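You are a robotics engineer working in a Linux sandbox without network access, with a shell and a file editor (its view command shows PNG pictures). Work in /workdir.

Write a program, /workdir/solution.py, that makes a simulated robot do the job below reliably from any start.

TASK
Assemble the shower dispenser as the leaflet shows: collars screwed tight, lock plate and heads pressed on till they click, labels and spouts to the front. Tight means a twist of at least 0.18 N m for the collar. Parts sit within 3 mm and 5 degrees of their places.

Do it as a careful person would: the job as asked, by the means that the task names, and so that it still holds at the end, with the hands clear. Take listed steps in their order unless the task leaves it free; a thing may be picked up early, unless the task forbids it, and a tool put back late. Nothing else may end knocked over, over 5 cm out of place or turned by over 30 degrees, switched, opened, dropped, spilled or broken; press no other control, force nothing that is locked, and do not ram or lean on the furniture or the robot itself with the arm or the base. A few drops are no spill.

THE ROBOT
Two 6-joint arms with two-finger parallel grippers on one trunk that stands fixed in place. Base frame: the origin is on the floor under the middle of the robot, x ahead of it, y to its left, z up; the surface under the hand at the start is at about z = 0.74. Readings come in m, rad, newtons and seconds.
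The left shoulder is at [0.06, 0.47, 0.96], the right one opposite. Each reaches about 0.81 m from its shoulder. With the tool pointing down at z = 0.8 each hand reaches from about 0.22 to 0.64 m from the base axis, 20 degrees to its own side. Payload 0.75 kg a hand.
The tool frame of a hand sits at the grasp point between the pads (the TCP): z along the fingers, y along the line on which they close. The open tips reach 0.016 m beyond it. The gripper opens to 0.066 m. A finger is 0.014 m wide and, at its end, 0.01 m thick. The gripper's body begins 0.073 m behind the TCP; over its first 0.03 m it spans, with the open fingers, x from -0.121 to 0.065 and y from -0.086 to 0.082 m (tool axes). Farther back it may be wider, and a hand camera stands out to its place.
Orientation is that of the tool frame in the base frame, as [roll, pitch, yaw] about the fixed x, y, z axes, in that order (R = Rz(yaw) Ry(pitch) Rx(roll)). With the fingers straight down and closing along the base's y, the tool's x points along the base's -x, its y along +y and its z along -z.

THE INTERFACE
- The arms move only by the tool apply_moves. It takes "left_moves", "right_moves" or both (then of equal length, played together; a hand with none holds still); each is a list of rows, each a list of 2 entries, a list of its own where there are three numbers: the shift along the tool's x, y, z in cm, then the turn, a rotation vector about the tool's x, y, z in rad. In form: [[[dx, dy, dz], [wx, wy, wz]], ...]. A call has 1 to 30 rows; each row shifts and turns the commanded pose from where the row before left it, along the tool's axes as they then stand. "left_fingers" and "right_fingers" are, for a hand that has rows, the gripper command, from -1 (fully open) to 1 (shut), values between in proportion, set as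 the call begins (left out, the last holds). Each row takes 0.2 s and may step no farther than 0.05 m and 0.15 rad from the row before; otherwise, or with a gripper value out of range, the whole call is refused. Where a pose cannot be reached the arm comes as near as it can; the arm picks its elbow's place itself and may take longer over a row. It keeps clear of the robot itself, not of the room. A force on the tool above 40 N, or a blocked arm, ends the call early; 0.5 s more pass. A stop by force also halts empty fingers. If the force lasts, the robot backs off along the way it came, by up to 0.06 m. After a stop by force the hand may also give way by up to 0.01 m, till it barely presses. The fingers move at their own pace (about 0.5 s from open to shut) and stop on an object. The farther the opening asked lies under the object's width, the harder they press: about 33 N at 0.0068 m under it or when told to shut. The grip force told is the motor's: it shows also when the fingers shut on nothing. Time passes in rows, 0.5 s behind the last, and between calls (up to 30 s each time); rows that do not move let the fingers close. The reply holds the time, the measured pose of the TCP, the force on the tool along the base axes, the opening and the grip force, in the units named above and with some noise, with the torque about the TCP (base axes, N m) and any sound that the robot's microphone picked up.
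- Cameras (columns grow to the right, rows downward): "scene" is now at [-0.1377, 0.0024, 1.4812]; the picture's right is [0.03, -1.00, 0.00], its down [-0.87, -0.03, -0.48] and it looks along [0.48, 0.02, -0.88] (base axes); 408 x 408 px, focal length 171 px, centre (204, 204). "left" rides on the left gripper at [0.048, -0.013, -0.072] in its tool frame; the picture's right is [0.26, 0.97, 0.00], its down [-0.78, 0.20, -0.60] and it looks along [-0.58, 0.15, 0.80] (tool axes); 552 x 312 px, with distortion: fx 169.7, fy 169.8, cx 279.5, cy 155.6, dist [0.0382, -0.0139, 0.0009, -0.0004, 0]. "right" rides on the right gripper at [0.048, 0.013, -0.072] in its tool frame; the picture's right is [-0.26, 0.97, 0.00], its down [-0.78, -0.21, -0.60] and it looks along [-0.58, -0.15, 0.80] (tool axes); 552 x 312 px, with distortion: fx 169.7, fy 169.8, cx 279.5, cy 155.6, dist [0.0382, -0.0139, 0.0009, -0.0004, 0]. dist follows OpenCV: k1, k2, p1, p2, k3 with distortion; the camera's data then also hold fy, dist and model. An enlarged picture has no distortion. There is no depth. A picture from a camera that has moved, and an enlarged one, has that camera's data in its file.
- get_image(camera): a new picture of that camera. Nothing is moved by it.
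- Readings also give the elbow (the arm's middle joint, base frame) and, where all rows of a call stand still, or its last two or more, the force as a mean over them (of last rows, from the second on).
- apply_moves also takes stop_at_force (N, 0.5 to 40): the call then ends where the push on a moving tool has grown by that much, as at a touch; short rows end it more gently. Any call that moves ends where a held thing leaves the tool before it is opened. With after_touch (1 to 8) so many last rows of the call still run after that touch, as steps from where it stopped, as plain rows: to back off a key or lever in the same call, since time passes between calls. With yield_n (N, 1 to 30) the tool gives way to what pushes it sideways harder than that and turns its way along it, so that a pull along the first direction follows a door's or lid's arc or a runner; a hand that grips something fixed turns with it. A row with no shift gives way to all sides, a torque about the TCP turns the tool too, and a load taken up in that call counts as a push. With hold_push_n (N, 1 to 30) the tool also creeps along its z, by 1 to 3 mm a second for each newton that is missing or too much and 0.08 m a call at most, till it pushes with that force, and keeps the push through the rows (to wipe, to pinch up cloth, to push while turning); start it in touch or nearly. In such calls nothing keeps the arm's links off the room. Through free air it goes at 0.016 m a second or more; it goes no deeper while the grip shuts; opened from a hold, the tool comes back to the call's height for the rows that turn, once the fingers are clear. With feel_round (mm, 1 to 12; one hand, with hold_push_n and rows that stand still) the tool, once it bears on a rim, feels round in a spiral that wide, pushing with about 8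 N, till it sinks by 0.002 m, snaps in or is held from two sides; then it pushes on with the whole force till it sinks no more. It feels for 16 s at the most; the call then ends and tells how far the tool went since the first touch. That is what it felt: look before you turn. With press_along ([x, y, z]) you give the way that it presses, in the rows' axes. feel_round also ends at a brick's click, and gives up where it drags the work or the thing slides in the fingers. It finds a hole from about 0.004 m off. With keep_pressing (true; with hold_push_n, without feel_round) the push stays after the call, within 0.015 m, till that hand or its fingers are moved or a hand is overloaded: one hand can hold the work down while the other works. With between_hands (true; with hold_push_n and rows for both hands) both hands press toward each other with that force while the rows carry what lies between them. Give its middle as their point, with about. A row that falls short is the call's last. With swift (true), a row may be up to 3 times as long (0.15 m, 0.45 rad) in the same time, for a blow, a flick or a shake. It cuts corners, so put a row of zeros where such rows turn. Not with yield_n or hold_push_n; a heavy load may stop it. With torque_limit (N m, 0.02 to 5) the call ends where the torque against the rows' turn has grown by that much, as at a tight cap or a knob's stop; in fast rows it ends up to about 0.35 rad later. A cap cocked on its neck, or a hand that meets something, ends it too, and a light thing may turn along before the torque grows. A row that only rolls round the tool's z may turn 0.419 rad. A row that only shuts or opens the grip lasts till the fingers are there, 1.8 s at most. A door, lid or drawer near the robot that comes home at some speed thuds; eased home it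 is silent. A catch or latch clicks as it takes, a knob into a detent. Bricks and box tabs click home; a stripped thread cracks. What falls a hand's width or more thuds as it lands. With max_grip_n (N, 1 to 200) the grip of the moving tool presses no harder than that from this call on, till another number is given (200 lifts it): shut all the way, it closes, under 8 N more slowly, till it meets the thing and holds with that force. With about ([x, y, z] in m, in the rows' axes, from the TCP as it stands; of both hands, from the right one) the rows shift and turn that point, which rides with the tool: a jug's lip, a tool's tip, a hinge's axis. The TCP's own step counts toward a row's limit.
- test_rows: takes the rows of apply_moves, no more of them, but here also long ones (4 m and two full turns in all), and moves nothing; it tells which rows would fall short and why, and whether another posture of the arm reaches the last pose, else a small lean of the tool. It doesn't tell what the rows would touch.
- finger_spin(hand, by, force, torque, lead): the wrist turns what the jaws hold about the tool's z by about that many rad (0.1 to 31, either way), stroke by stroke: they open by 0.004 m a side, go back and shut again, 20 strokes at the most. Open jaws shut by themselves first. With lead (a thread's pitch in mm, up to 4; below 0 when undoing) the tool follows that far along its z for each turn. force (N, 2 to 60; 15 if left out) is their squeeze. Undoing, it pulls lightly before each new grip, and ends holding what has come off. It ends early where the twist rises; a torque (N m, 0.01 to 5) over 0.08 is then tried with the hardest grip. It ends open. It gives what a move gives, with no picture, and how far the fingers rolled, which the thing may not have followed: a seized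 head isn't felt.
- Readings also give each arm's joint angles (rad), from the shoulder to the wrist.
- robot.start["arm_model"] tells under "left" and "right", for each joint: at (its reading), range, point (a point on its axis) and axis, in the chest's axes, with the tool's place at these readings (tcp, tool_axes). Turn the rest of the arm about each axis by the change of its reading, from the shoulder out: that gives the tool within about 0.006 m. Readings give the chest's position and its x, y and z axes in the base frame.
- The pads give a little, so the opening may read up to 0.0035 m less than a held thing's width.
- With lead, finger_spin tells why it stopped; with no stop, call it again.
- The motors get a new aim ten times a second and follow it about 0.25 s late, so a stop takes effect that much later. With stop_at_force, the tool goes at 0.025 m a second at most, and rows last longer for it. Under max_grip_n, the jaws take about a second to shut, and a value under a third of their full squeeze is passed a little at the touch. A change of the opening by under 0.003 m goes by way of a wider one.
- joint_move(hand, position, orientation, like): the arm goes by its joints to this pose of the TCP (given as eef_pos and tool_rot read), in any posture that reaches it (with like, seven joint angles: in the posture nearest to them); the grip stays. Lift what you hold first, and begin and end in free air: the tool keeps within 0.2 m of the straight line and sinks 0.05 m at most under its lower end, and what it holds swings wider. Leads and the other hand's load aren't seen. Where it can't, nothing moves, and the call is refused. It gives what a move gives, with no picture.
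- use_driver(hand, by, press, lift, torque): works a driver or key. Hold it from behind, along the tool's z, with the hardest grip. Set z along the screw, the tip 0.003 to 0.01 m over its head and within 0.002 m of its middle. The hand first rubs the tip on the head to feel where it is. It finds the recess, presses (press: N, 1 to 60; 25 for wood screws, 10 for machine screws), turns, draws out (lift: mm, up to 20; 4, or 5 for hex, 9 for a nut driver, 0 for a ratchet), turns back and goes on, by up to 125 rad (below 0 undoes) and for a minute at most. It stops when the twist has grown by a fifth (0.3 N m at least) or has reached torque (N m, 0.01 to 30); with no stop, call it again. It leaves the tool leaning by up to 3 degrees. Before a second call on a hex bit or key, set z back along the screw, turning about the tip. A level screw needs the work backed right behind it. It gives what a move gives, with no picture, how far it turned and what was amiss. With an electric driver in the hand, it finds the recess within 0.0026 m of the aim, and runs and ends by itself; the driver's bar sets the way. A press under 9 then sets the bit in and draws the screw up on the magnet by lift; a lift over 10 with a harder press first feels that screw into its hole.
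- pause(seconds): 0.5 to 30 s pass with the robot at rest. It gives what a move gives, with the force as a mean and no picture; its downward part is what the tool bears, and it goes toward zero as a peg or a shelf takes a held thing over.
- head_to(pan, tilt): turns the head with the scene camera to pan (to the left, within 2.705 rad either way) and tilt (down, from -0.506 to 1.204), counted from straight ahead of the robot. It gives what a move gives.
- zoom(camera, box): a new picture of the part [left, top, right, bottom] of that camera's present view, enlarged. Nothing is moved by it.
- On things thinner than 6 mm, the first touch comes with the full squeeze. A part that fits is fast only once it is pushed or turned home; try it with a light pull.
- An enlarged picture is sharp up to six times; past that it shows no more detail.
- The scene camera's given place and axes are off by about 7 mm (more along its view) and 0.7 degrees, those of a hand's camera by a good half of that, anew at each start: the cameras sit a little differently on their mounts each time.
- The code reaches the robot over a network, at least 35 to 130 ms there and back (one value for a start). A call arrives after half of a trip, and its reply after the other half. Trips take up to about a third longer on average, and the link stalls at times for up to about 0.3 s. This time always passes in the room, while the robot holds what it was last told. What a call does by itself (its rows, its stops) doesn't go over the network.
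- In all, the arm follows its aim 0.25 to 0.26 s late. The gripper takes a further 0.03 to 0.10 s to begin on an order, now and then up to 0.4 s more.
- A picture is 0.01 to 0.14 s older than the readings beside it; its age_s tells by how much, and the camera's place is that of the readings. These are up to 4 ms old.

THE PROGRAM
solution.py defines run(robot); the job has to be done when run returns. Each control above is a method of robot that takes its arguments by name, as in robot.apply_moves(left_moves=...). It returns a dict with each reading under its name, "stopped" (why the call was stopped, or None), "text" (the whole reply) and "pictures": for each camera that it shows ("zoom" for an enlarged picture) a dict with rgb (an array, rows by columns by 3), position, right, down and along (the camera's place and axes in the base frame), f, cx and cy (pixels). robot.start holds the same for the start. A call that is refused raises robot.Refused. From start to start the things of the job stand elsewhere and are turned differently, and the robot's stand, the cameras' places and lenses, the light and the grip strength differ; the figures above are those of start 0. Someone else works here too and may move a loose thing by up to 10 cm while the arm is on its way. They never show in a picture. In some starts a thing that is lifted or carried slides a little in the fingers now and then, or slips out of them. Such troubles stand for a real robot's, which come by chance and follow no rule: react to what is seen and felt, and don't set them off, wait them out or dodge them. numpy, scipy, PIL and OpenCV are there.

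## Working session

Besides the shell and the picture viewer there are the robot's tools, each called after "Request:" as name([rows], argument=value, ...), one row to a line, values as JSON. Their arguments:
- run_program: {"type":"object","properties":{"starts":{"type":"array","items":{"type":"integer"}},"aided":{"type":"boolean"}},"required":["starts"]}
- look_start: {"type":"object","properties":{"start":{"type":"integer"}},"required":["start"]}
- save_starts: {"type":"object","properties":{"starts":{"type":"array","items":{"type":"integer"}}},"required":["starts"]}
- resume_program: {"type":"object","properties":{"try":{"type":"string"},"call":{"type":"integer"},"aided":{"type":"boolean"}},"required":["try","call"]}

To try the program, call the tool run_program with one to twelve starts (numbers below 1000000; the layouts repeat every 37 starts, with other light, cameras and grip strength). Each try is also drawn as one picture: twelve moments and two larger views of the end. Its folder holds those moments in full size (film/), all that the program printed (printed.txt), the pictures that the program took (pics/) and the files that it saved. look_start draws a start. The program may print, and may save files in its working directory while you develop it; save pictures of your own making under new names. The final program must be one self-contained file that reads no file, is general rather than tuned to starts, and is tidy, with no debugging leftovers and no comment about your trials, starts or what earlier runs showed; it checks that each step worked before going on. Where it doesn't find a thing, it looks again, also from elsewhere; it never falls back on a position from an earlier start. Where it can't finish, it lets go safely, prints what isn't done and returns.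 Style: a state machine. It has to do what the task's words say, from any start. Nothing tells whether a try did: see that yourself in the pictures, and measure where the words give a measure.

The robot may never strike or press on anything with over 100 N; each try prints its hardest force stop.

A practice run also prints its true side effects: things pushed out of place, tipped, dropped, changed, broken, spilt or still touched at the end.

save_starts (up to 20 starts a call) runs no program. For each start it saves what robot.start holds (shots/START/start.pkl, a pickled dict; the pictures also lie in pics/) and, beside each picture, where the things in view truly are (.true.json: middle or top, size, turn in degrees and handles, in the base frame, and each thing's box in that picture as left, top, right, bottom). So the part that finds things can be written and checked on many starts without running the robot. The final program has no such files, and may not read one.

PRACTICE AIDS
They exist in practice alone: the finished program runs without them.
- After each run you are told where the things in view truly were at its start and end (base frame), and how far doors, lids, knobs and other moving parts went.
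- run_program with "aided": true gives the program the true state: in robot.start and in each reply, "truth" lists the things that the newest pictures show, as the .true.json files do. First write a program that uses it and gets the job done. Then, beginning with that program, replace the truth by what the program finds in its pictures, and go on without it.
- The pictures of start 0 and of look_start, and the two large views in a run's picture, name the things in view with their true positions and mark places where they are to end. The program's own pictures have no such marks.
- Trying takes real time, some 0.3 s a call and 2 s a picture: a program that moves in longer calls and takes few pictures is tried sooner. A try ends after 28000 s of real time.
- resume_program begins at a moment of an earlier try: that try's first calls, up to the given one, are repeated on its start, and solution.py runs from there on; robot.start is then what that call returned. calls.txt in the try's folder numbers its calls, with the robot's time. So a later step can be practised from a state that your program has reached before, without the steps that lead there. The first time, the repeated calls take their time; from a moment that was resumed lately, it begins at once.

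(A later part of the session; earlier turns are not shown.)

```bash
cd /workdir; cat src/h_*.py
```

```text
# ---------------------------------------------------------------- where there is room for a hand, and ways to get there


def hand_points():
    """Points on the gripper's skin (mm), each with the way it moves as the fingers open."""
    rows = []
    for z, side in product((16, 9, 1, -9, -21, -34, -53, -73), (-1, 1)):
        half, thick = (np.interp(z, (-75, -34, 16), sizes) for sizes in ((30, 16.7, 6.5), (50, 25, 8.5)))
        rows += [(x, side * y, z, side) for x, y in ((-half, 1), (half, 1), (-half, thick), (0, thick), (half, thick))]
    bulk = [*product((-38, -13, 13, 38), np.linspace(-86, 86, 9), (-73,)),
            *product((-38, 38), np.linspace(-86, 86, 5), (-100, -125)), *product((0,), (-86, 86), (-100, -125)),
            *product((45, 65), (-30, 0, 30), (-65, -90)), *product((-62, -83, -104, -125), (-22, 22), (-92,)),
            *product((-125,), (-22, 0, 22), range(-106, -177, -14)), *(around(45, (-150, -185, -220, -245), 8) / MM)]
    table = np.array(rows + [(*point, 0) for point in bulk])
    return table[:, :3] * MM, table[:, 3]


HAND_POINTS, HAND_SIDES = hand_points()
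NEVER = 1e3


def tightness(gaps, least, ample):
    """Nothing where the smallest gap is ample (mm), 1 where it is the least allowed, and beyond that NEVER."""
    lack = (ample - gaps.min(-1) / MM) / (ample - least)
    return np.where(lack > 1, NEVER, np.maximum(lack, 0) ** 2)


class Room:
    """The solids that stand in the way."""

    def __init__(self, bodies):
        self.solids = []
        for body in bodies:
            pose, pad = body.pose, 0 if getattr(body, 'sure', True) else 5 * MM
            for solid in body.shape.solids:
                corners, normals = carry(pose, solid.corners), solid.planes[:, :3] @ pose[:3, :3].T
                if corners[:, 2].max() > 1 * MM:
                    planes = np.c_[normals, solid.planes[:, 3] - normals @ pose[:3, 3] - pad].astype(np.float32)
                    self.solids.append((corners.min(0), corners.max(0), planes))

    def gaps(self, P, most=35 * MM, lenience=1):
        """How far each point is from the solids and from the ground, where the gap counts so many times."""
        flat = np.ascontiguousarray(P.reshape(-1, 3).T, np.float32)
        gaps = np.minimum((flat[2] - ground(flat.T)) * lenience, most)
        for low, high, planes in self.solids:
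            near = np.flatnonzero((flat[1] > low[1] - most) & (flat[1] < high[1] + most) & (flat[2] < high[2] + most))
            near = near[np.abs(flat[0, near] - (low[0] + high[0]) / 2) < (high[0] - low[0]) / 2 + most]
            gaps[near] = np.minimum(gaps[near], (planes[:, :3] @ flat[:, near] + planes[:, 3:]).max(0))
        return gaps.reshape(P.shape[:-1])

    def hand_gaps(self, arm, tools, q, widths, lenience=1):
        """The gaps at the fingers, and at the rest of the hand and the forearm."""
        finger = HAND_SIDES != 0
        local = HAND_POINTS[finger] + np.multiply.outer(np.multiply.outer(widths, HAND_SIDES[finger] / 2), Y)
        elbow, wrist = np.moveaxis(carry(arm.mount, forward(q)[1][:, 2:4]), 1, 0)
        forearm = elbow[:, None] + np.linspace(0, 1, 7)[:, None] * (wrist - elbow)[:, None]
        return (self.gaps(carry(tools, local), lenience=lenience),
                np.c_[self.gaps(carry(tools, HAND_POINTS[~finger])), self.gaps(forearm, 80 * MM) - 45 * MM])

    def strain(self, arm, tools, widths):
        """What speaks against each of many poses of the tool: its reach, its tilt and how close things are."""
        shape, tools = tools.shape[:-2], tools.reshape(-1, 4, 4)
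        widths = np.broadcast_to(widths, shape).ravel()
        costs, tilt = np.full(len(tools), NEVER), np.pi - lean(tools)
        hopeful = np.flatnonzero((tilt < 100 * DEG) & (backward(inv(arm.mount) @ tools)[1] > -0.2))
        for chunk in np.array_split(hopeful, len(hopeful) // 3000 + 1):
            q, play = arm.posture(tools[chunk], 1)
            chunk, q, play = chunk[play > 0.1], q[play > 0.1], play[play > 0.1]
            fingers, bulk = self.hand_gaps(arm, tools[chunk], q, widths[chunk], 3)
            costs[chunk] = (np.maximum((0.5 - play) / 0.35, 0) ** 2 + (tilt[chunk] / (55 * DEG)) ** 2
                            + 1.5 * tightness(fingers, 1.5, 9) + 1.5 * tightness(bulk, 6, 28))
        return costs.reshape(shape)

    def admits(self, arm, tool, width):
        """Whether the arm can have its tool at a pose at all."""
        q, play = arm.posture(tool[None])
        return play[0] > 0 and min(gaps.min() for gaps in self.hand_gaps(arm, tool[None], q, vec(width))) > -1.5 * MM

    def route(self, arm, goal, load=None):
        """Postures that lead to a goal posture over all that is in the way, or None. The tool rises at one end and
        sinks at the other; where that leaves little room, it does so aslant."""
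        def raised(q, height, pull, aslant):
            pose = arm.pose(q)
            inward = unit((arm.mount[:3, 3] - pose[:3, 3]) * (1, 1, 0))
            q, play = arm.posture(frame(p=max(height - pose[2, 3], 0) * Z + pull * inward + aslant) @ pose, 1)
            return q if play > 0.02 else None

        def gaps_along(path):
            tools = arm.pose(path)
            parts = list(self.hand_gaps(arm, tools, path, np.full(len(path), arm.width)))
            if load is not None:
                parts.append(self.gaps(carry(tools @ load.local, load.kind.skin)))
            return np.min([part.min(1) for part in parts], 0)

        best, least = None, NEVER
        ends = gaps_along(np.array([arm.q, goal]))
        for slant, height, pull in product([0] + [0.05] * 10, (0, 0.12, 0.16, 0.2, 0.24, 0.29, 0.35, 0.42), (0, 0.04, 0.1)):
            if slant and least < 6:
                break
            vias = [raised(q, height, pull, RANDOM.normal(0, slant, 3) * RANDOM.choice((0.1, 1, 1))) for q in (arm.q, goal)]
            if any(via is None for via in vias):
                continue
            knots, path = [arm.q, *vias, goal], []
            for a, b in zip(knots, knots[1:]):
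                n = int(np.abs(b - a) @ vec(0.6, 0.6, 0.45, 0.2, 0.25, 0.12) / 0.015) + 1
                path.append(a + (b - a) * np.arange(1, n + 1)[:, None] / n)
            path = np.vstack(path)
            gaps, place = gaps_along(path), arm.pose(path)[:, :3, 3]
            aside = [length(place[:, :2] - place[k, :2]) + 0.1 * np.abs(place[:, 2] - place[k, 2]) for k in (0, -1)]
            aside[0] += 0.1 * np.abs(path - arm.q)[:, 3:].max(1)
            aside[1] += 0.1 * np.abs(path - goal)[:, 3:].max(1)
            wanted = np.minimum(np.minimum(ends[0] + 0.5 * aside[0], ends[1] + 0.5 * aside[1]), 30 * MM)
            cost = 0.02 * len(path) + 2 * pull + 400 * max(0, (wanted - gaps).max())
            if gaps.min() > min(*ends, 8 * MM) - 2 * MM and cost < least:
                best, least = path, cost
        return best


# ---------------------------------------------------------------- grasps, and moves from grasp to release


class Grasps:
    """The ways to hold a kind of part, and how far behind them the hand starts (mm). A part that looks the same
    after a turn has twins of each."""

    def __init__(self, twins, back):
        self.twins, self.back = spin(Z, np.arange(twins) * 2 * np.pi / twins), back * MM
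        self.taken, self.held = np.zeros((2, 0, 4, 4))
        self.widths, self.openings, self.costs, self.risks, self.usual = np.zeros((5, 0))

    def add(self, width, yaws, point, tilts, depth, cost, skews=((0, 0),), rights=False, risk=0, roll=0):
        """Pinches of a width (mm) for each turn about the part's z, at a point in the turned axes, rolled about x there,
        for each tilt about the closing line; the point lies at a depth beyond the TCP. A skew turns the closing line
        about x and z, and the part either stays so or rights itself between the pads. The risk counts where it is put
        in its seat so."""
        for yaw, tilt, (about_x, about_z) in product(yaws, tilts, skews):
            pinch = spin(Z, yaw * DEG) @ shift(*vec(*point) * MM) @ spin(X, roll * DEG)
            tool, skew = frame(DOWN) @ spin(Y, tilt * DEG) @ shift(z=-depth * MM), vec(about_x, 0, about_z) * DEG
            taken = pinch @ frame(turn(skew)) @ tool
            self.taken, self.held = np.vstack([self.taken, [taken]]), np.vstack([self.held, [pinch @ tool if rights else taken]])
            self.widths, self.costs = np.r_[self.widths, width * MM], np.r_[self.costs, cost + 5 * length(skew)]
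            self.risks, self.usual = np.r_[self.risks, risk], np.r_[self.usual, cost < 1.45]
        self.openings = np.minimum(self.widths + 17 * MM, OPEN)


def list_grasps():
    quarters = (0, 90, 180, 270)
    grasps = BOTTLE.grasps = Grasps(1, 60)
    grasps.add(50, quarters, (0, 0, 70), fan(90, 10), 0, 0)
    grasps.add(50, quarters, (0, 0, 48), fan(110, 10), 3, 0.5)
    grasps.add(23.8, range(0, 360, 45), (0, 0, 102), fan(60, 20), 7, 1.4)
    for side, level in product((-1, 1), (16, 36, 58, 78)):
        grasps.add(50, quarters, (14 * side, 0, level), side * np.arange(84, 133, 6), 8, 1.5, product(fan(12, 12), repeat=2), True)
    grasps = PUMP.grasps = Grasps(24, 45)
    grasps.add(12, (0,), (0, 0, 13), fan(90, 10), 8, 0)
    grasps = COLLAR.grasps = Grasps(24, 45)
    grasps.add(32, (0,), (0, 0, 11), (0,), 8, 0)
    grasps.add(32, (0,), (0, 0, 11), fan(90, 10), 8, 0.4)
    grasps = PLATE.grasps = Grasps(2, 45)
    for place in (-108, -96, -64, -32, 0, 32, 64, 96, 108):
        cost = abs(place) / 80
        grasps.add(46, (90,), (place, 0, 2.5), fan(50, 10), 10, cost)
        grasps.add(46, (90,), (place, 0, 2.5), (0,), 14.4, cost + 1)
        grasps.add(46, (90,), (place, 0, 2.5), fan(45, 5), 9, cost + 1.5, product((-9, 9), (0,)))
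    grasps = HEAD.grasps = Grasps(1, 45)
    for yaw, risk in ((180, 0), (0, 3)):
        grasps.add(24.5, (yaw,), (0, 0, 15), fan(70, 10), 7, 0, risk=risk)
        for aside in (14, 28):
            grasps.add(24.5, (yaw - aside, yaw + aside), (0, 0, 15), fan(40, 10), 7, aside / 50, risk=risk)
    for side, depth in product((-1, 1), (9, 12)):
        grasps.add(52, (90 * side,), (0, 14 * side, 16), fan(110, 10), depth, depth / 9, product((0,), fan(11, 11)), risk=6)
    makeshift = dict(tilts=fan(60, 15), skews=list(product(fan(15, 15), (0,))), rights=True, risk=NEVER)
    for yaw, way in ((0, -1), (180, 1)):
        grasps.add(24.5, yaw + fan(38, 19), (0, 0, 15), depth=12, cost=1.7, **makeshift)
        for place, depth in product((22, 27, 32), (11, 14)):
            grasps.add(8.1, (yaw,), (way * place, 0, 16), depth=depth, cost=1.5 + place / 30, **makeshift)
        for roll in (-90, 90):
            grasps.add(21, (yaw,), (0, 0, 10.5), depth=11, cost=1.5, roll=roll, **makeshift)
            grasps.add(6.5, (yaw,), (way * 28, 0, 16.2), depth=13, cost=2.5, roll=roll, **makeshift)


list_grasps()


def ways_out(room, arm, tools, openings, back):
    """For poses of the tool, the best of three shifts that take the open fingers off a part, along the fingers or
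    more upward, and its cost."""
    y, z = tools[:, :3, 1], tools[:, :3, 2]
    costs, shifts = np.full(len(tools), NEVER), -back * z
    for share in (0, 0.5, 1):
        k = np.flatnonzero(costs > 3)
        way = back * unit(share * unit(Z - y[k] * y[k, 2:]) - (1 - share) * z[k])
        cost = share + np.max([room.strain(arm, frame(p=part * way) @ tools[k], openings[k]) for part in (0.3, 0.6, 1)], 0)
        turned = backward(inv(arm.mount) @ frame(p=way) @ tools[k])[0] - backward(inv(arm.mount) @ tools[k])[0]
        better = (cost < costs[k]) & (np.abs(turned).max(-1, initial=0) < 1.0)
        costs[k[better]], shifts[k[better]] = cost[better], way[better]
    return costs, shifts


def holding(room, arm, kind, poses, rises, ways):
    """For each pose of a part and each of some ways (grasp, width, opening) to hold it: the cost of coming to it or
    leaving it, open-handed and, laden, through some heights above it; and the twin that makes it least."""
    tools = poses[:, None, None] @ kind.grasps.twins[:, None] @ ways[0]
    widths, openings = (np.broadcast_to(way, tools.shape[:-2]) for way in ways[1:])
    costs = room.strain(arm, tools, openings)
    for rise in rises:
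        live = costs < NEVER
        costs[live] = np.maximum(costs[live], room.strain(arm, shift(z=rise) @ tools[live], widths[live]))
    live = costs < NEVER
    costs[live] = np.maximum(costs[live], ways_out(room, arm, tools[live], openings[live], kind.grasps.back)[0])
    return costs.min(1), costs.argmin(1)


class Spot:
    """A place to set a part down on the way."""

    on, rest = None, 3 * MM

    def __init__(self, pose, rise=25 * MM):
        self.pose, self.stations = pose, np.array([(rise, 0)])


class Move:
    """One part taken by one arm with one grasp to its seat, or to a spot where it is taken afresh."""

    def __init__(self, cost, arm, thing, seat, grasp, taken, placed):
        grasps = thing.kind.grasps
        self.cost, self.arm, self.thing, self.seat = cost, arm, thing, seat
        self.grasp, self.turn = grasps.twins[taken] @ grasps.taken[grasp], grasps.twins[placed] @ inv(grasps.twins[taken])
        self.righting = inv(grasps.held[grasp]) @ grasps.taken[grasp]
        self.width, self.opening = grasps.widths[grasp], grasps.openings[grasp]
        self.alike = length(offset(grasps.taken, grasps.taken[grasp]) * vec(20, 20, 20, 1, 1, 1)) < 0.4
        self.failures, self.outward, self.origin = 0, Z, None

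    def blame(self):
        """Makes this arm, and grasps like this one, less likely to be chosen for the part again."""
        self.failures += 1
        self.thing.mishaps[self.arm] = self.thing.mishaps.get(self.arm, 0) + 0.3 + 0.7 * self.alike

    def taking(self, short=0.0):
        """The tool's pose at the grip, or short of it by so much."""
        return frame(p=short * self.outward) @ self.thing.pose @ self.grasp

    def has_room(self, world):
        return Room(world.bodies(but=self.thing)).strain(self.arm, self.taking(), self.opening) < NEVER

    def can_land(self, world):
        """Whether the part, as it now lies in the fingers, can be put in its place."""
        room = Room(world.bodies(but=self.thing))
        return all(room.admits(self.arm, self.placing(height), self.width) for height in (self.seat.rest, self.seat.stations[0, 0]))

    def find_way_out(self, world, tool):
        room, back = Room(world.bodies(but=self.thing)), self.thing.kind.grasps.back
        self.outward = ways_out(room, self.arm, tool[None], vec(self.opening), back)[1][0] / back

    def placing(self, height):
        return shift(z=height) @ self.seat.pose @ self.turn @ inv(self.thing.local)

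    def height(self):
        return self.thing.pose[2, 3] - self.seat.pose[2, 3]


def rise_from(room, thing):
    """How far a part has to be lifted straight up to come free."""
    rises = np.arange(20, 111, 10) * MM
    free = room.gaps(carry(shift(z=rises) @ thing.pose, thing.kind.skin)).min(1) > 2 * MM
    return rises[free.argmax()] + 10 * MM


def resting_places(world, room, kind, stands, count):
    """Poses of a part on some of its stands, at roomy spots of the board: by turns near to both arms and to one."""
    spots = np.array([(x, y, 0) for x in range(-60, 171, 10) for y in range(-340, 341, 10)]) * MM
    space = room.gaps(spots[:, None] + np.outer((5, 30, 60, 90), Z) * MM, 60 * MM + kind.radius / 2, 100).min(1)
    reaches = np.sort([length((spots - arm.mount[:3, 3])[:, :2]) for arm in world.arms], 0)
    space[(space < 30 * MM) | (spots[:, 0] < BOARD[0] * MM + min(kind.radius, 50 * MM) - 5 * MM)] = -1
    chosen = []
    for k in range(count):
        chosen.append(spots[(space - 0.4 * np.maximum(reaches[k % 2] - 0.48, 0)).argmax()])
        space[length(spots - chosen[-1]) < 50 * MM] = -1
    poses = frame(p=np.array(chosen))[:, None, None] @ spin(Z, np.arange(0, 360, 20) * DEG)[:, None] @ stands
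    poses = kind.grounded((poses @ shift(*-kind.middle)).reshape(-1, 4, 4))
    return poses[room.gaps(carry(poses, kind.skin) + 2 * MM * Z, lenience=100).min(1) > 12 * MM]


def spot_for(world, move):
    """The handiest spot for a part as it is held: where it stands firm, else where it came from, else anyhow, and as
    low as the fingers let it come."""
    room, kind, held = Room(world.bodies(but=move.thing)), move.thing.kind, move.thing.local
    anyhow = frame(DOWN) @ spin(Y, fan(40, 20) * DEG) @ frame(held[:3, :3])
    firm, loose = (resting_places(world, room, kind, stands, 12) for stands in (kind.stands, anyhow))
    makeshifts = [[Spot(shift(z=lift * MM) @ pose) for pose in loose] for lift in (0, 6, 12, 24)]
    for spots in [[Spot(pose) for pose in firm], [move.origin]] + makeshifts:
        tools = np.reshape([spot.pose for spot in spots], (-1, 4, 4)) @ inv(held)
        costs = sum(room.strain(move.arm, shift(z=height) @ tools, move.opening) for height in (Spot.rest, 25 * MM, 50 * MM))
        if costs.min(initial=NEVER) < NEVER:
            return spots[(costs + move.failures * RANDOM.random(len(costs))).argmin()]
    raise Trouble('there is no place to set the %s down' % move.thing.name)


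class Options:
    """The moves that are open for one part: what it costs each arm to take it with each of the promising grasps."""

    def __init__(self, world, thing):
        self.world, self.thing, self.kind, self.room = world, thing, thing.kind, Room(world.bodies(but=thing))
        grasps = self.kind.grasps
        taking, twins = self.costs(thing.pose[None], [rise_from(self.room, thing)], (grasps.taken, grasps.widths, grasps.openings))
        gripping = np.array([[grasps.costs + thing.mishaps.get(arm, 0)] for arm in world.arms])
        self.which = np.union1d(np.flatnonzero(grasps.usual), np.argsort((taking + gripping).min((0, 1)))[:40])
        self.taking, self.twins, self.gripping = (table[..., self.which] for table in (taking + gripping, twins, gripping))
        self.ways = grasps.held[self.which], grasps.widths[self.which], grasps.openings[self.which]

    def costs(self, poses, rises, ways):
        """Costs and twins by arm, pose and grasp."""
        return map(np.array, zip(*[holding(self.room, arm, self.kind, poses, rises, ways) for arm in self.world.arms]))

    def landing(self, seat):
        costs, turns = self.costs((shift(z=seat.rest) @ seat.pose)[None], [3 * MM, seat.stations[0, 0] - seat.rest], self.ways)
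        loose = Room([other for other in self.world.things if other.found and other.parent is None and other is not self.thing])
        blocked = loose.gaps(carry(shift(z=vec(5, 15, 25) * MM) @ seat.pose, self.kind.skin)).min() < -3 * MM
        return costs + self.kind.grasps.risks[self.which] + NEVER * blocked, turns

    def cheapest(self, costs, turns, seat_at):
        a, s, g = np.unravel_index(costs.argmin(), costs.shape)
        return Move(costs[a, s, g], self.world.arms[a], self.thing, seat_at(s), self.which[g], self.twins[a, 0, g], turns[a, s, g])

    def direct(self, seat):
        placing, turns = self.landing(seat)
        return self.cheapest(self.taking + placing + NEVER * (not self.thing.labelled()), turns, lambda _: seat)

    def staged(self, seat):
        """The first of the cheapest two or three moves that take the part to a seat by way of free spots, rather
        ones where it has not been before."""
        stages = resting_places(self.world, self.room, self.kind, self.kind.stands, 6)
        if not len(stages) or self.taking.min() >= NEVER:
            return self.direct(seat)
        staying, turns = self.costs(shift(z=Spot.rest) @ stages, [30 * MM], self.ways)
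        onward, stale = self.landing(seat)[0], 0
        for visit in self.thing.visits + [self.thing.pose]:
            stale = stale + 2 * (length(offset(stages, visit) * vec(25, 25, 25, 2, 2, 2)) < 1)[:, None] + 0.3 * bool(self.thing.visits)
        for _ in range(2):
            left = (staying + onward + self.gripping).min((0, 2))[:, None] + 2.5 + stale
            onward = np.minimum(onward, (staying + left).min(1, keepdims=True))
        return self.cheapest(self.taking + staying + left, turns, lambda s: Spot(stages[s]))


def best_move(world, things, seats):
    """Shares the parts out to the seats so that all the moves are easy, and gives the easiest of them, or None."""
    options = {thing: Options(world, thing) for thing in things}
    moves = {(thing, seat): options[thing].direct(seat) for thing in things for seat in seats if seat.takes(thing)}
    shares = [list(zip(things, order)) for order in permutations(seats, len(things))]
    share = min((share for share in shares if all(pair in moves for pair in share)),
                key=lambda share: sum(min(moves[pair].cost, 7) for pair in share))
    choices = [moves[pair] for pair in share]
    for thing, seat in share:
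        if min(move.cost for move in choices) > 5.5:
            choices.append(options[thing].staged(seat))
    move = min(choices, key=lambda move: move.cost)
    return move if move.cost < NEVER else None


def hidden(arm, tool, points, blockers=(), riders=()):
    """The share of some points that the camera would not see with the tool at a pose."""
    eye = (tool @ arm.camera.local)[:3, 3]
    near = [Body(body.shape, tool @ body.local, blur=4 * MM) for body in [*arm.fingers, *riders]]
    return np.mean(ranges([*blockers, *near], eye, unit(points - eye)) < length(points - eye))


def viewpoint(world, points, sides=(), cone=50 * DEG, shun=()):
    """An arm and a pose of its tool from which its camera sees the points well: if given, from within a cone round
    one of some sides, and not from near some places."""
    room, middle, options = Room(world.bodies()), points.mean(0), []
    blockers = [body for body in world.bodies() if body.shape.outside(carry(inv(body.pose), middle)) > 3 * MM]
    for arm in world.arms:
        n = 30000
        turns = spin(Z, RANDOM.uniform(-np.pi, np.pi, n)) @ frame(turn(RANDOM.normal(0, (0.15, 0.35, 0), (n, 3))) @ DOWN)
        tools = frame(p=middle) @ turns @ shift(RANDOM.uniform(0.02, 0.16, n), 0, -RANDOM.uniform(0.04, 0.22, n))
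        eyes = (tools @ arm.camera.local)[:, :3, 3]
        aslant = np.arccos((unit(eyes - middle) @ np.transpose(sides)).max(1)) if len(sides) else np.zeros(n)
        costs = 10 * np.maximum(aslant - cone, 0)
        some = np.argsort(costs, kind='stable')[:2500]
        tools, eyes, costs = tools[some], eyes[some], costs[some]
        costs += room.strain(arm, tools, OPEN) + 4 * length(eyes - middle)
        costs += 0.2 * np.abs(arm.posture(tools, 1)[0] - arm.q).sum(1)
        costs += 0.8 * any(not other.parked for other in world.arms if other is not arm)
        for eye in shun:
            costs += 3 * np.exp(-(length(eyes - eye) / 0.08) ** 2)
        for k in np.argsort(costs)[:40]:
            if costs[k] < NEVER:
                gaps = room.hand_gaps(arm, tools[k][None], arm.posture(tools[k][None])[0], vec(OPEN))[0]
                options.append((costs[k] + 6 * hidden(arm, tools[k], points, blockers) + tightness(gaps[0], 12, 30), arm, tools[k]))
    cost, arm, tool = min(options, key=lambda option: option[0], default=(NEVER, None, None))
    return (arm, tool) if cost < NEVER else (None, None)
```

```bash
cd /workdir; cat src/i_*.py
```

```text
# ---------------------------------------------------------------- what the hands do


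def load_of(world, arm):
    return next((thing for thing in world.things if thing.parent is arm.tool), None)


def travel(world, arm, q, width=None):
    """Takes the tool, and what it holds, over all that is in the way to a posture."""
    load = load_of(world, arm)
    path = Room(world.bodies(but=load)).route(arm, q, load)
    if path is None:
        raise Trouble('no free way for the %s hand' % arm.side)
    path = np.vstack([arm.q, path])
    steps = offset(forward(path[:-1])[0], forward(path[1:])[0])
    way = np.r_[0, np.cumsum(np.maximum(length(steps[:, :3]) / (30 * MM), length(steps[:, 3:]) / 0.13))]
    stops = np.linspace(0, way[-1], int(way[-1]) + 2)[1:]
    path = np.transpose([np.interp(stops, way, joint) for joint in path.T])
    for leg in np.array_split(path, len(path) // 10 + 1):
        if not arm.follow(leg, width):
            raise Trouble('the %s arm was stopped on its way' % arm.side)


def park(world, arms):
    for arm in arms:
        if not arm.parked:
            travel(world, arm, arm.parking)


def bring(world, arm, goal, width=None):
    """Travels to a pose of the tool with the other arm out of the way. An arm that has not yet been seen
    against the board goes by way of a look at the bracket."""
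    park(world, [other for other in world.arms if other is not arm])
    if not len(arm.drift.postures):
        get_bearings(world, arm)
    if not Room(world.bodies(but=load_of(world, arm))).admits(arm, goal, arm.width if width is None else width):
        raise Trouble('the %s hand cannot get there' % arm.side)
    travel(world, arm, arm.posture(goal)[0], width)


def get_bearings(world, arm):
    tilt, yaw, x, y, z = ((0, 50, 0.07, 0.12, 0.23), (0, 20, 0.12, 0.2, 0.25), (-15, 70, 0.03, 0.16, 0.22))[arm.attempts % 3]
    arm.attempts += 1
    goal = frame(turn(-arm.sign * yaw * DEG * Z) @ DOWN, (x, arm.sign * y, z)) @ spin(Y, tilt * DEG)
    for _ in range(30):
        if arm.posture(goal)[1] < 0.3:
            goal = frame(p=0.01 * unit((arm.mount[:3, 3] - goal[:3, 3]) * (1, 1, 0))) @ goal
    travel(world, arm, arm.posture(goal)[0], OPEN)
    if not (arm.calibrated or world.calibrate(arm)):
        raise Trouble('the %s camera does not make out the fingers' % arm.side)
    world.look(arm)


def examine(world, arm, thing):
    """Looks at a part; where it is not as expected, seeks it close by, or turned in its seat. A head off its peg
    has to match closely, as it looks much the same tipped on its nose. Tells whether the part has stayed put."""
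    before = thing.pose
    views = world.look(arm, [thing])
    if thing.seat:
        if thing.credit < GOOD:
            turned = on_holder(thing, views, world.bodies(but=thing) + arm.fingers, thing.seat.pose)
            thing.credit, thing.local = likeliest([turned, (thing.credit, thing.local)])
        return thing.credit > 0.2
    if thing.credit < (0.8 if thing.kind is HEAD and thing.pose[2, 3] < PEG_TOP * MM / 2 else GOOD):
        world.find(thing, views, thing.kind.centre(before), 0.13, (thing.credit, thing.local))
        if thing.found and apart(thing.kind, thing.pose, before) > 4 * MM:
            world.look(arm, [thing])
    thing.found = thing.sure = thing.credit > FAIR
    if not thing.found:
        world.phantoms.append(thing.kind.centre(before))
    return thing.found and apart(thing.kind, thing.pose, before) < 8 * MM


def grasp(world, move):
    """Goes to a part and grips it. Tells whether the part was still where the move expected it."""
    arm, thing, back = move.arm, move.thing, move.thing.kind.grasps.back
    move.find_way_out(world, move.taking())
    bring(world, arm, move.taking(back), move.opening)
    if not (examine(world, arm, thing) and move.has_room(world)):
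        return False
    arm.settle(move.taking(back), across=2 * MM, height=5 * MM, angle=1.5 * DEG)
    arm.glide(move.taking(14 * MM))
    if not (examine(world, arm, thing) and move.has_room(world)):
        arm.glide(frame(p=(back - 14 * MM) * move.outward) @ arm.pose())
        return False
    arm.settle(move.taking(14 * MM), height=4 * MM)
    arm.glide(move.taking())
    if -arm.miss(move.taking())[0] @ move.outward > 5 * MM:
        raise Trouble('the fingers have met something beside the %s' % thing.name)
    arm.settle(move.taking(), across=1.2 * MM, tries=3)
    if not arm.grip(move.width, length(rotvec(move.righting[:3, :3]))):
        raise Trouble('the %s did not come into the fingers' % thing.name)
    return True


def pick_up(world, move):
    """Takes the gripped part as riding with the tool, centred between the pads, and lifts it free."""
    thing, skew = move.thing, lean(move.righting) / DEG / 4
    move.origin = Spot(thing.pose, rise_from(Room(world.bodies(but=thing)), thing))
    thing.attach(move.arm.tool)
    thing.local = move.righting @ thing.local
    thing.local = shift(y=-(thing.local @ move.grasp @ inv(move.righting))[1, 3]) @ thing.local
    tilt = (0.7, 0.7) if thing.kind is HEAD else (1.5, 2.5)
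    thing.doubt = thing.slipping(spread(*vec(1.5, 0.7, 1.5, *tilt, 1.5) + skew))
    lift(world, move.arm, thing)


def lift(world, arm, thing):
    arm.glide(shift(z=rise_from(Room(world.bodies(but=thing)), thing)) @ arm.pose())


def watch(world, move, points=None):
    """Looks at the held part, and at the part that it is to go on. One that has moved far in the fingers is sought."""
    arm, thing = move.arm, move.thing
    views = world.look(arm, [thing] + [move.seat.on] * isinstance(move.seat.on, Thing), points)
    if thing.credit < POOR:
        merit, pose = likeliest(twisted(thing, views, world.bodies(but=thing) + arm.fingers))
        if merit > GOOD:
            thing.credit, thing.local, thing.doubt = merit, pose, thing.slipping(SLID / 4)
        elif isinstance(move.seat, Seat):
            raise Trouble('the %s is not to be made out in the fingers' % thing.name)


def peek(world, move):
    """Looks aslant at a pump's stem, as a head hides it from straight above, and then goes over it if it can."""
    arm, seat = move.arm, move.seat
    stem, asides = carry(seat.pose, around(5, (-6, 2, 10))), np.vstack([around(radius, (0,), 12) for radius in (30, 50)])
    tools = frame(p=asides) @ move.placing(seat.stations[0, 0])
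    sights = unit((tools @ arm.camera.local)[:, :3, 3] - stem.mean(0))
    costs = Room(world.bodies(but=move.thing)).strain(arm, tools, move.width) + 20 * length(asides)
    costs += 3 * ramp(length(sights[:, :2]), 0.45, 0)
    costs += [10 * hidden(arm, tool, stem, riders=[move.thing]) for tool in tools]
    if costs.min() < NEVER:
        bring(world, arm, tools[costs.argmin()])
        world.look(arm, [seat.on], carry(seat.pose, around(14, (-18, 10))))
        return arm.glide(move.placing(seat.stations[0, 0]))
    return False


def aim(world, move, station, aside=np.zeros(3)):
    """Holds the part at a station over its seat, looking and correcting till it is centred."""
    arm, thing, seat = move.arm, move.thing, move.seat
    height, level = seat.stations[station]
    across, angle = (0.6 * MM, min(0.8 * DEG, 0.8 * MM / thing.kind.bounds[1, 1])) if station else (1.5 * MM, 1.2 * DEG)
    for _ in range(4):
        closely = station and thing.kind is not HEAD
        shown = around(thing.kind.bounds[1, 0] / MM, (level / MM,), 4) if closely else thing.kind.hull
        watch(world, move, np.vstack([carry(thing.pose, shown), seat.pose[:3, 3] + (level + height - 8 * MM) * Z]))
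        if not move.can_land(world):
            raise Trouble('the %s has shifted too far in the fingers' % thing.name)
        goal, point = frame(p=aside) @ move.placing(height), carry(thing.local, (0, 0, level))
        away, askew = arm.miss(goal, point)
        if length(away[:2]) < across and length(askew) < 1.2 * angle:
            return
        if arm.settle(goal, point, 0.8 * across, 2 * MM, angle) and length(away[:2]) < 3 * across and length(askew) < 2 * DEG:
            return
    if length(arm.miss(goal, point)[0][:2]) > 3 * MM:
        raise Trouble('the %s cannot be brought over its place' % thing.name)


def deliver(world, move):
    if not (move.seat in world.steps[-1] and peek(world, move)):
        bring(world, move.arm, move.placing(move.seat.stations[0, 0]))
    for station, (height, _) in enumerate(move.seat.stations):
        if station:
            move.arm.glide(move.placing(height))
            if move.height() > height + 7 * MM:
                raise Trouble('something is in the way of the %s' % move.thing.name)
        aim(world, move, station)


def sink(move, aside=np.zeros(3)):
    """Lowers the part in short steps till it rests or is caught. Gives how far above its seat it has stayed."""
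    arm, rest = move.arm, move.seat.rest
    beyond = 0 if move.thing.kind is PLATE else 4 * MM
    height, stalls = move.height(), 0
    while stalls < 2 and height > rest - beyond + 1.5 * MM:
        goal = max(height - (8 if height > rest + 12 * MM else 6) * MM - 2 * MM * stalls, rest - beyond)
        arm.glide(frame(p=aside) @ move.placing(goal), touch=True)
        height, before = move.height(), height
        stalls = (2 if height < rest + 2 * MM else stalls + 1) if before - height < 0.5 * (before - goal) else 0
    return height


def insert(world, move):
    """Lowers the part into its seat, and presses a head on once it is seen to be there. Where it catches on the way
    or a head does not click, lifts it, aims afresh and tries again."""
    arm, thing, seat = move.arm, move.thing, move.seat
    aside, clicks, snaps = np.zeros(3), arm.clicks, thing.kind is HEAD
    for attempt in range(5):
        if sink(move, aside) > seat.rest + 4 * MM and snaps and attempt:
            arm.feel()
        down = move.height() < seat.rest + 5 * MM
        if snaps or not down:
            thing.doubt = thing.doubt + thing.slipping(WRENCHED / (9 if thing.kind in (HEAD, COLLAR) else 2))
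        if down and arm.clicks == clicks:
            watch(world, move)
            beside, above, askew = seat.misfit(thing)
            down = above < seat.rest + 4 * MM and askew < 10 * DEG and not (snaps and beside > 3.5 * MM)
            if down and snaps:
                arm.press(MOST_FORCE)
                down = attempt > 1
        if down or arm.clicks > clicks:
            thing.fast = snaps and arm.clicks > clicks
            return
        aside = min(attempt, 2) * 0.5 * MM * vec(np.cos(2.4 * attempt), np.sin(2.4 * attempt), 0)
        arm.glide(shift(z=seat.stations[1, 0] - move.height()) @ arm.pose())
        aim(world, move, 1, aside)
    raise Trouble('the %s does not go into its place' % thing.name)


def back_off(world, move):
    move.arm.open(move.opening)
    move.find_way_out(world, move.arm.pose())
    move.arm.glide(frame(p=move.thing.kind.grasps.back * move.outward) @ move.arm.pose())


def let_go(world, move):
    move.thing.attach(None)
    move.thing.doubt = spread(1, 1, 1.5, 1, 1, 1)
    if move.thing.fast:
        move.seat.fill(move.thing)
    back_off(world, move)


def withdraw(world, arm):
    """After a mishap: takes a hand out from among the parts, with its load if it still has one."""
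    load = load_of(world, arm)
    if load and arm.width < 2.5 * MM:
        load.attach(None)
        load.found = load.sure = False
        arm.held_width, load = 0.0, None
    if load:
        load.doubt = load.slipping(WRENCHED)
        lift(world, arm, load)
    else:
        if arm.shut and arm.width > 2 * MM:
            arm.open(arm.width + 14 * MM)
        room, tool = Room(world.bodies()), arm.pose()
        if room.hand_gaps(arm, tool[None], arm.q[None], vec(arm.width))[0].min() < 15 * MM:
            arm.glide(frame(p=45 * MM * unit(Z - tool[:3, 1] * tool[2, 1])) @ tool)


# ---------------------------------------------------------------- pressing a part home, and turning a spout to the front

MOST_FORCE = 32


def fingertips(seat, yaws, tilts):
    """Poses of the tool that have the tips of the fingers, or their lower edges, on top of a seat's part."""
    top = frame(p=carry(seat.part.pose, seat.kind.bounds[1] * Z)) @ spin(Z, heading(seat.pose) + yaws)
    return top @ frame(DOWN) @ spin(Y, tilts) @ shift(5 * MM * np.sign(tilts), 0, -16 * MM)


def press_home(world, seat):
    """Presses on the top of the plate or a head with the fingertips, which also sets a head level. The part is fast
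    if it clicks or is seen to be down. Each further try goes about it in another way."""
    thing, room = seat.part, Room(world.bodies(but=seat.part))
    width, step = (52 * MM, 180) if thing.kind is PLATE else (6 * MM, 30)
    turns = np.array(list(product(range(0, 360, step), fan(30, 10)))) * DEG
    tools = fingertips(seat, *turns.T)
    costs = np.array([room.strain(arm, tools, width) + room.strain(arm, shift(z=50 * MM) @ tools, width)
                      + 0.5 * arm.parked for arm in world.arms])
    costs += 4 * np.abs(turns[:, 1]) + thing.presses * RANDOM.random(costs.shape)
    a, k = np.unravel_index(costs.argmin(), costs.shape)
    arm, thing.presses = world.arms[a], thing.presses + 1
    if costs[a, k] >= NEVER:
        raise Trouble('no hand can press on the %s' % seat.name)
    bring(world, arm, shift(z=50 * MM) @ tools[k], width)
    if thing.fast and not examine(world, arm, thing):
        seat.empty()
        raise Trouble('the %s is gone' % seat.name)
    clicks = arm.clicks
    for height, lower in ((50, 8), (8, -1)):
        if lower < 0 or not thing.fast:
            world.look(arm, [thing])
        arm.settle(shift(z=height * MM) @ fingertips(seat, *turns[k]), (0, 0, 16 * MM), 1.5 * MM, 3 * MM)
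        arm.glide(shift(z=lower * MM) @ fingertips(seat, *turns[k]), touch=lower < 0)
    thing.doubt, thing.level = spread(0.5, 0.5, 0.5 if thing.fast else 2, 1, 1, 1.5), True
    thing.fast |= arm.clicks > clicks or arm.press(MOST_FORCE)
    arm.glide(shift(z=45 * MM) @ arm.pose())
    world.look(arm, [thing])
    thing.fast |= seat.holds(thing) and thing.credit > GOOD and seat.misfit(thing)[1] < 0.9 * MM


def swivel(world, seat):
    head = seat.part
    move = Options(world, head).direct(seat)
    if move.cost >= NEVER or not grasp(world, move):
        raise Trouble('the %s cannot be gripped' % seat.name)
    arm, axis = move.arm, frame(p=head.pose[:3, 3])
    turning = spin(Z, -seat.yaw())
    arm.glide(axis @ turning @ inv(axis) @ arm.pose(), touch=True)
    head.local, head.doubt, head.level = head.local @ turning, spread(0.5, 0.5, 0.5, 1, 1, 5), False
    back_off(world, move)
    examine(world, arm, head)


# ---------------------------------------------------------------- screwing a collar tight

PITCH = 3.2 * MM
TIGHT = 0.31
COLLAR_OPENING = 45 * MM
BACK = shift(z=-38 * MM)


def collar_grasp(collar, angles, tilt):
    return frame(p=collar.pose[:3, 3] + 11 * MM * Z) @ spin(Z, angles) @ frame(DOWN) @ spin(Y, tilt) @ shift(z=-8 * MM)


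def plan_stroke(world, collar, at_hand):
    """The arm, the tool's tilt and its first and last angle about the collar that make the longest clockwise turn."""
    room, angles, options = Room(world.bodies(but=collar)), -np.arange(0, 720, 6) * DEG, []
    for arm, tilt in product(world.arms, vec(0, 6, -6, 12, -12, 20, -20, 30, -30) * DEG):
        tools = collar_grasp(collar, angles, tilt)
        q, play = arm.posture(tools)
        free = (room.strain(arm, tools, COLLAR_OPENING) < NEVER) & (play > 0.17) & (arm.posture(tools @ BACK)[1] > 0.08)
        breaks = np.flatnonzero(np.r_[True, ~(free[1:] & free[:-1]) | (np.abs(np.diff(q, axis=0)).max(1) > 0.25), True])
        k = np.diff(breaks).argmax()
        first, last = angles[breaks[k]], angles[breaks[k + 1] - 1]
        ease = min(np.median(play[breaks[k]:breaks[k + 1]]), 0.5)
        merit = first - last - 6 * abs(tilt) + 4 * ease + 0.8 * (arm is at_hand) - 2 * collar.mishaps.get((arm, tilt), 0)
        if first - last > 0.6:
            options.append((merit, arm, tilt, first, last))
    if not options:
        raise Trouble('no hand can turn the collar')
    return max(options, key=lambda option: option[0])[1:]


def screw(arm, collar, tilt, first, angles, push=4 * MM, wait=0):
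    """Takes the tool round the collar's axis through some angles, following the thread with a light push."""
    tools = shift(z=(angles - first) * PITCH / (2 * np.pi) - push) @ collar_grasp(collar, angles, tilt)
    if not arm.follow(arm.posture(tools)[0], touch=True, wait=wait):
        raise Trouble('the %s hand was stopped at the collar' % arm.side)
    return angles[-1]


def stroke(arm, seat, tilt, first, last):
    """Turns the held collar: briskly while it is well above its seat, then step by step, feeling the twist, and
    by little steps where that rises. Tells whether it has come tight, and the angle reached."""
    collar, angle, strong = seat.part, first, 0
    brisk = max(last, first - (seat.misfit(collar)[1] - 1.5 * MM) * 2 * np.pi / PITCH)
    if brisk < first - 0.2:
        angle = screw(arm, collar, tilt, first, np.arange(first - 0.13, brisk - 0.07, -0.13))
    while angle > last + 0.03 and arm.width > arm.held_width - 2 * MM:
        near = arm.twist > 0.14
        angle = screw(arm, collar, tilt, first, vec(angle - (0.04 if near else 0.12)), wait=2 * near)
        strong += arm.twist > 0.7 * TIGHT
        if arm.twist > (1 if near else 1.3) * TIGHT or strong > 5:
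            return True, angle
    return False, angle


def swing(arm, collar, tilt, start, end):
    """Takes the open fingers round the collar."""
    angles = np.linspace(start, end, int(abs(end - start) / 0.14) + 2)
    if not arm.follow(arm.posture(collar_grasp(collar, angles, tilt))[0]):
        raise Trouble('the %s hand was stopped beside the collar' % arm.side)


def tighten(world, seat, at_hand):
    """Screws the collar down stroke by stroke, with a look before each grip; where it binds above its seat, turns it
    back."""
    collar, bottle = seat.part, seat.on
    arm, tilt, first, last = plan_stroke(world, collar, at_hand)
    collar.mishaps[arm, tilt] = collar.mishaps.get((arm, tilt), 0) + 1
    bring(world, arm, collar_grasp(collar, first, tilt) @ BACK, COLLAR_OPENING)
    world.look(arm, [collar, bottle])
    arm.settle(collar_grasp(collar, first, tilt) @ BACK, across=2 * MM, height=4 * MM, angle=1.5 * DEG)
    arm.glide(collar_grasp(collar, first, tilt))
    turned, tight = 0.0, False
    while not tight and turned < 4.5 * 2 * np.pi:
        world.look(arm, [collar, bottle])
        if not seat.holds(collar):
            break
        arm.settle(collar_grasp(collar, first, tilt), across=0.8 * MM)
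        if not arm.grip(32 * MM):
            raise Trouble('the collar did not come into the fingers')
        height = arm.pose()[2, 3]
        tight, angle = stroke(arm, seat, tilt, first, last)
        turned += first - angle
        collar.local = shift(z=arm.pose()[2, 3] - height) @ collar.local
        collar.doubt = spread(0.7, 0.7, 1.5, 1, 1, 1)
        arm.open(COLLAR_OPENING)
        if not tight:
            swing(arm, collar, tilt, angle, first)
    world.look(arm, [collar, bottle])
    if tight and seat.misfit(collar)[1] > 2.5 * MM:
        swing(arm, collar, tilt, angle, last)
        arm.grip(32 * MM)
        screw(arm, collar, tilt, last, np.arange(last, first, 0.1), 0.0)
        arm.open(COLLAR_OPENING)
        tight, collar.doubt = False, JOLTED
    collar.fast = tight
    arm.glide(arm.pose() @ BACK)
```

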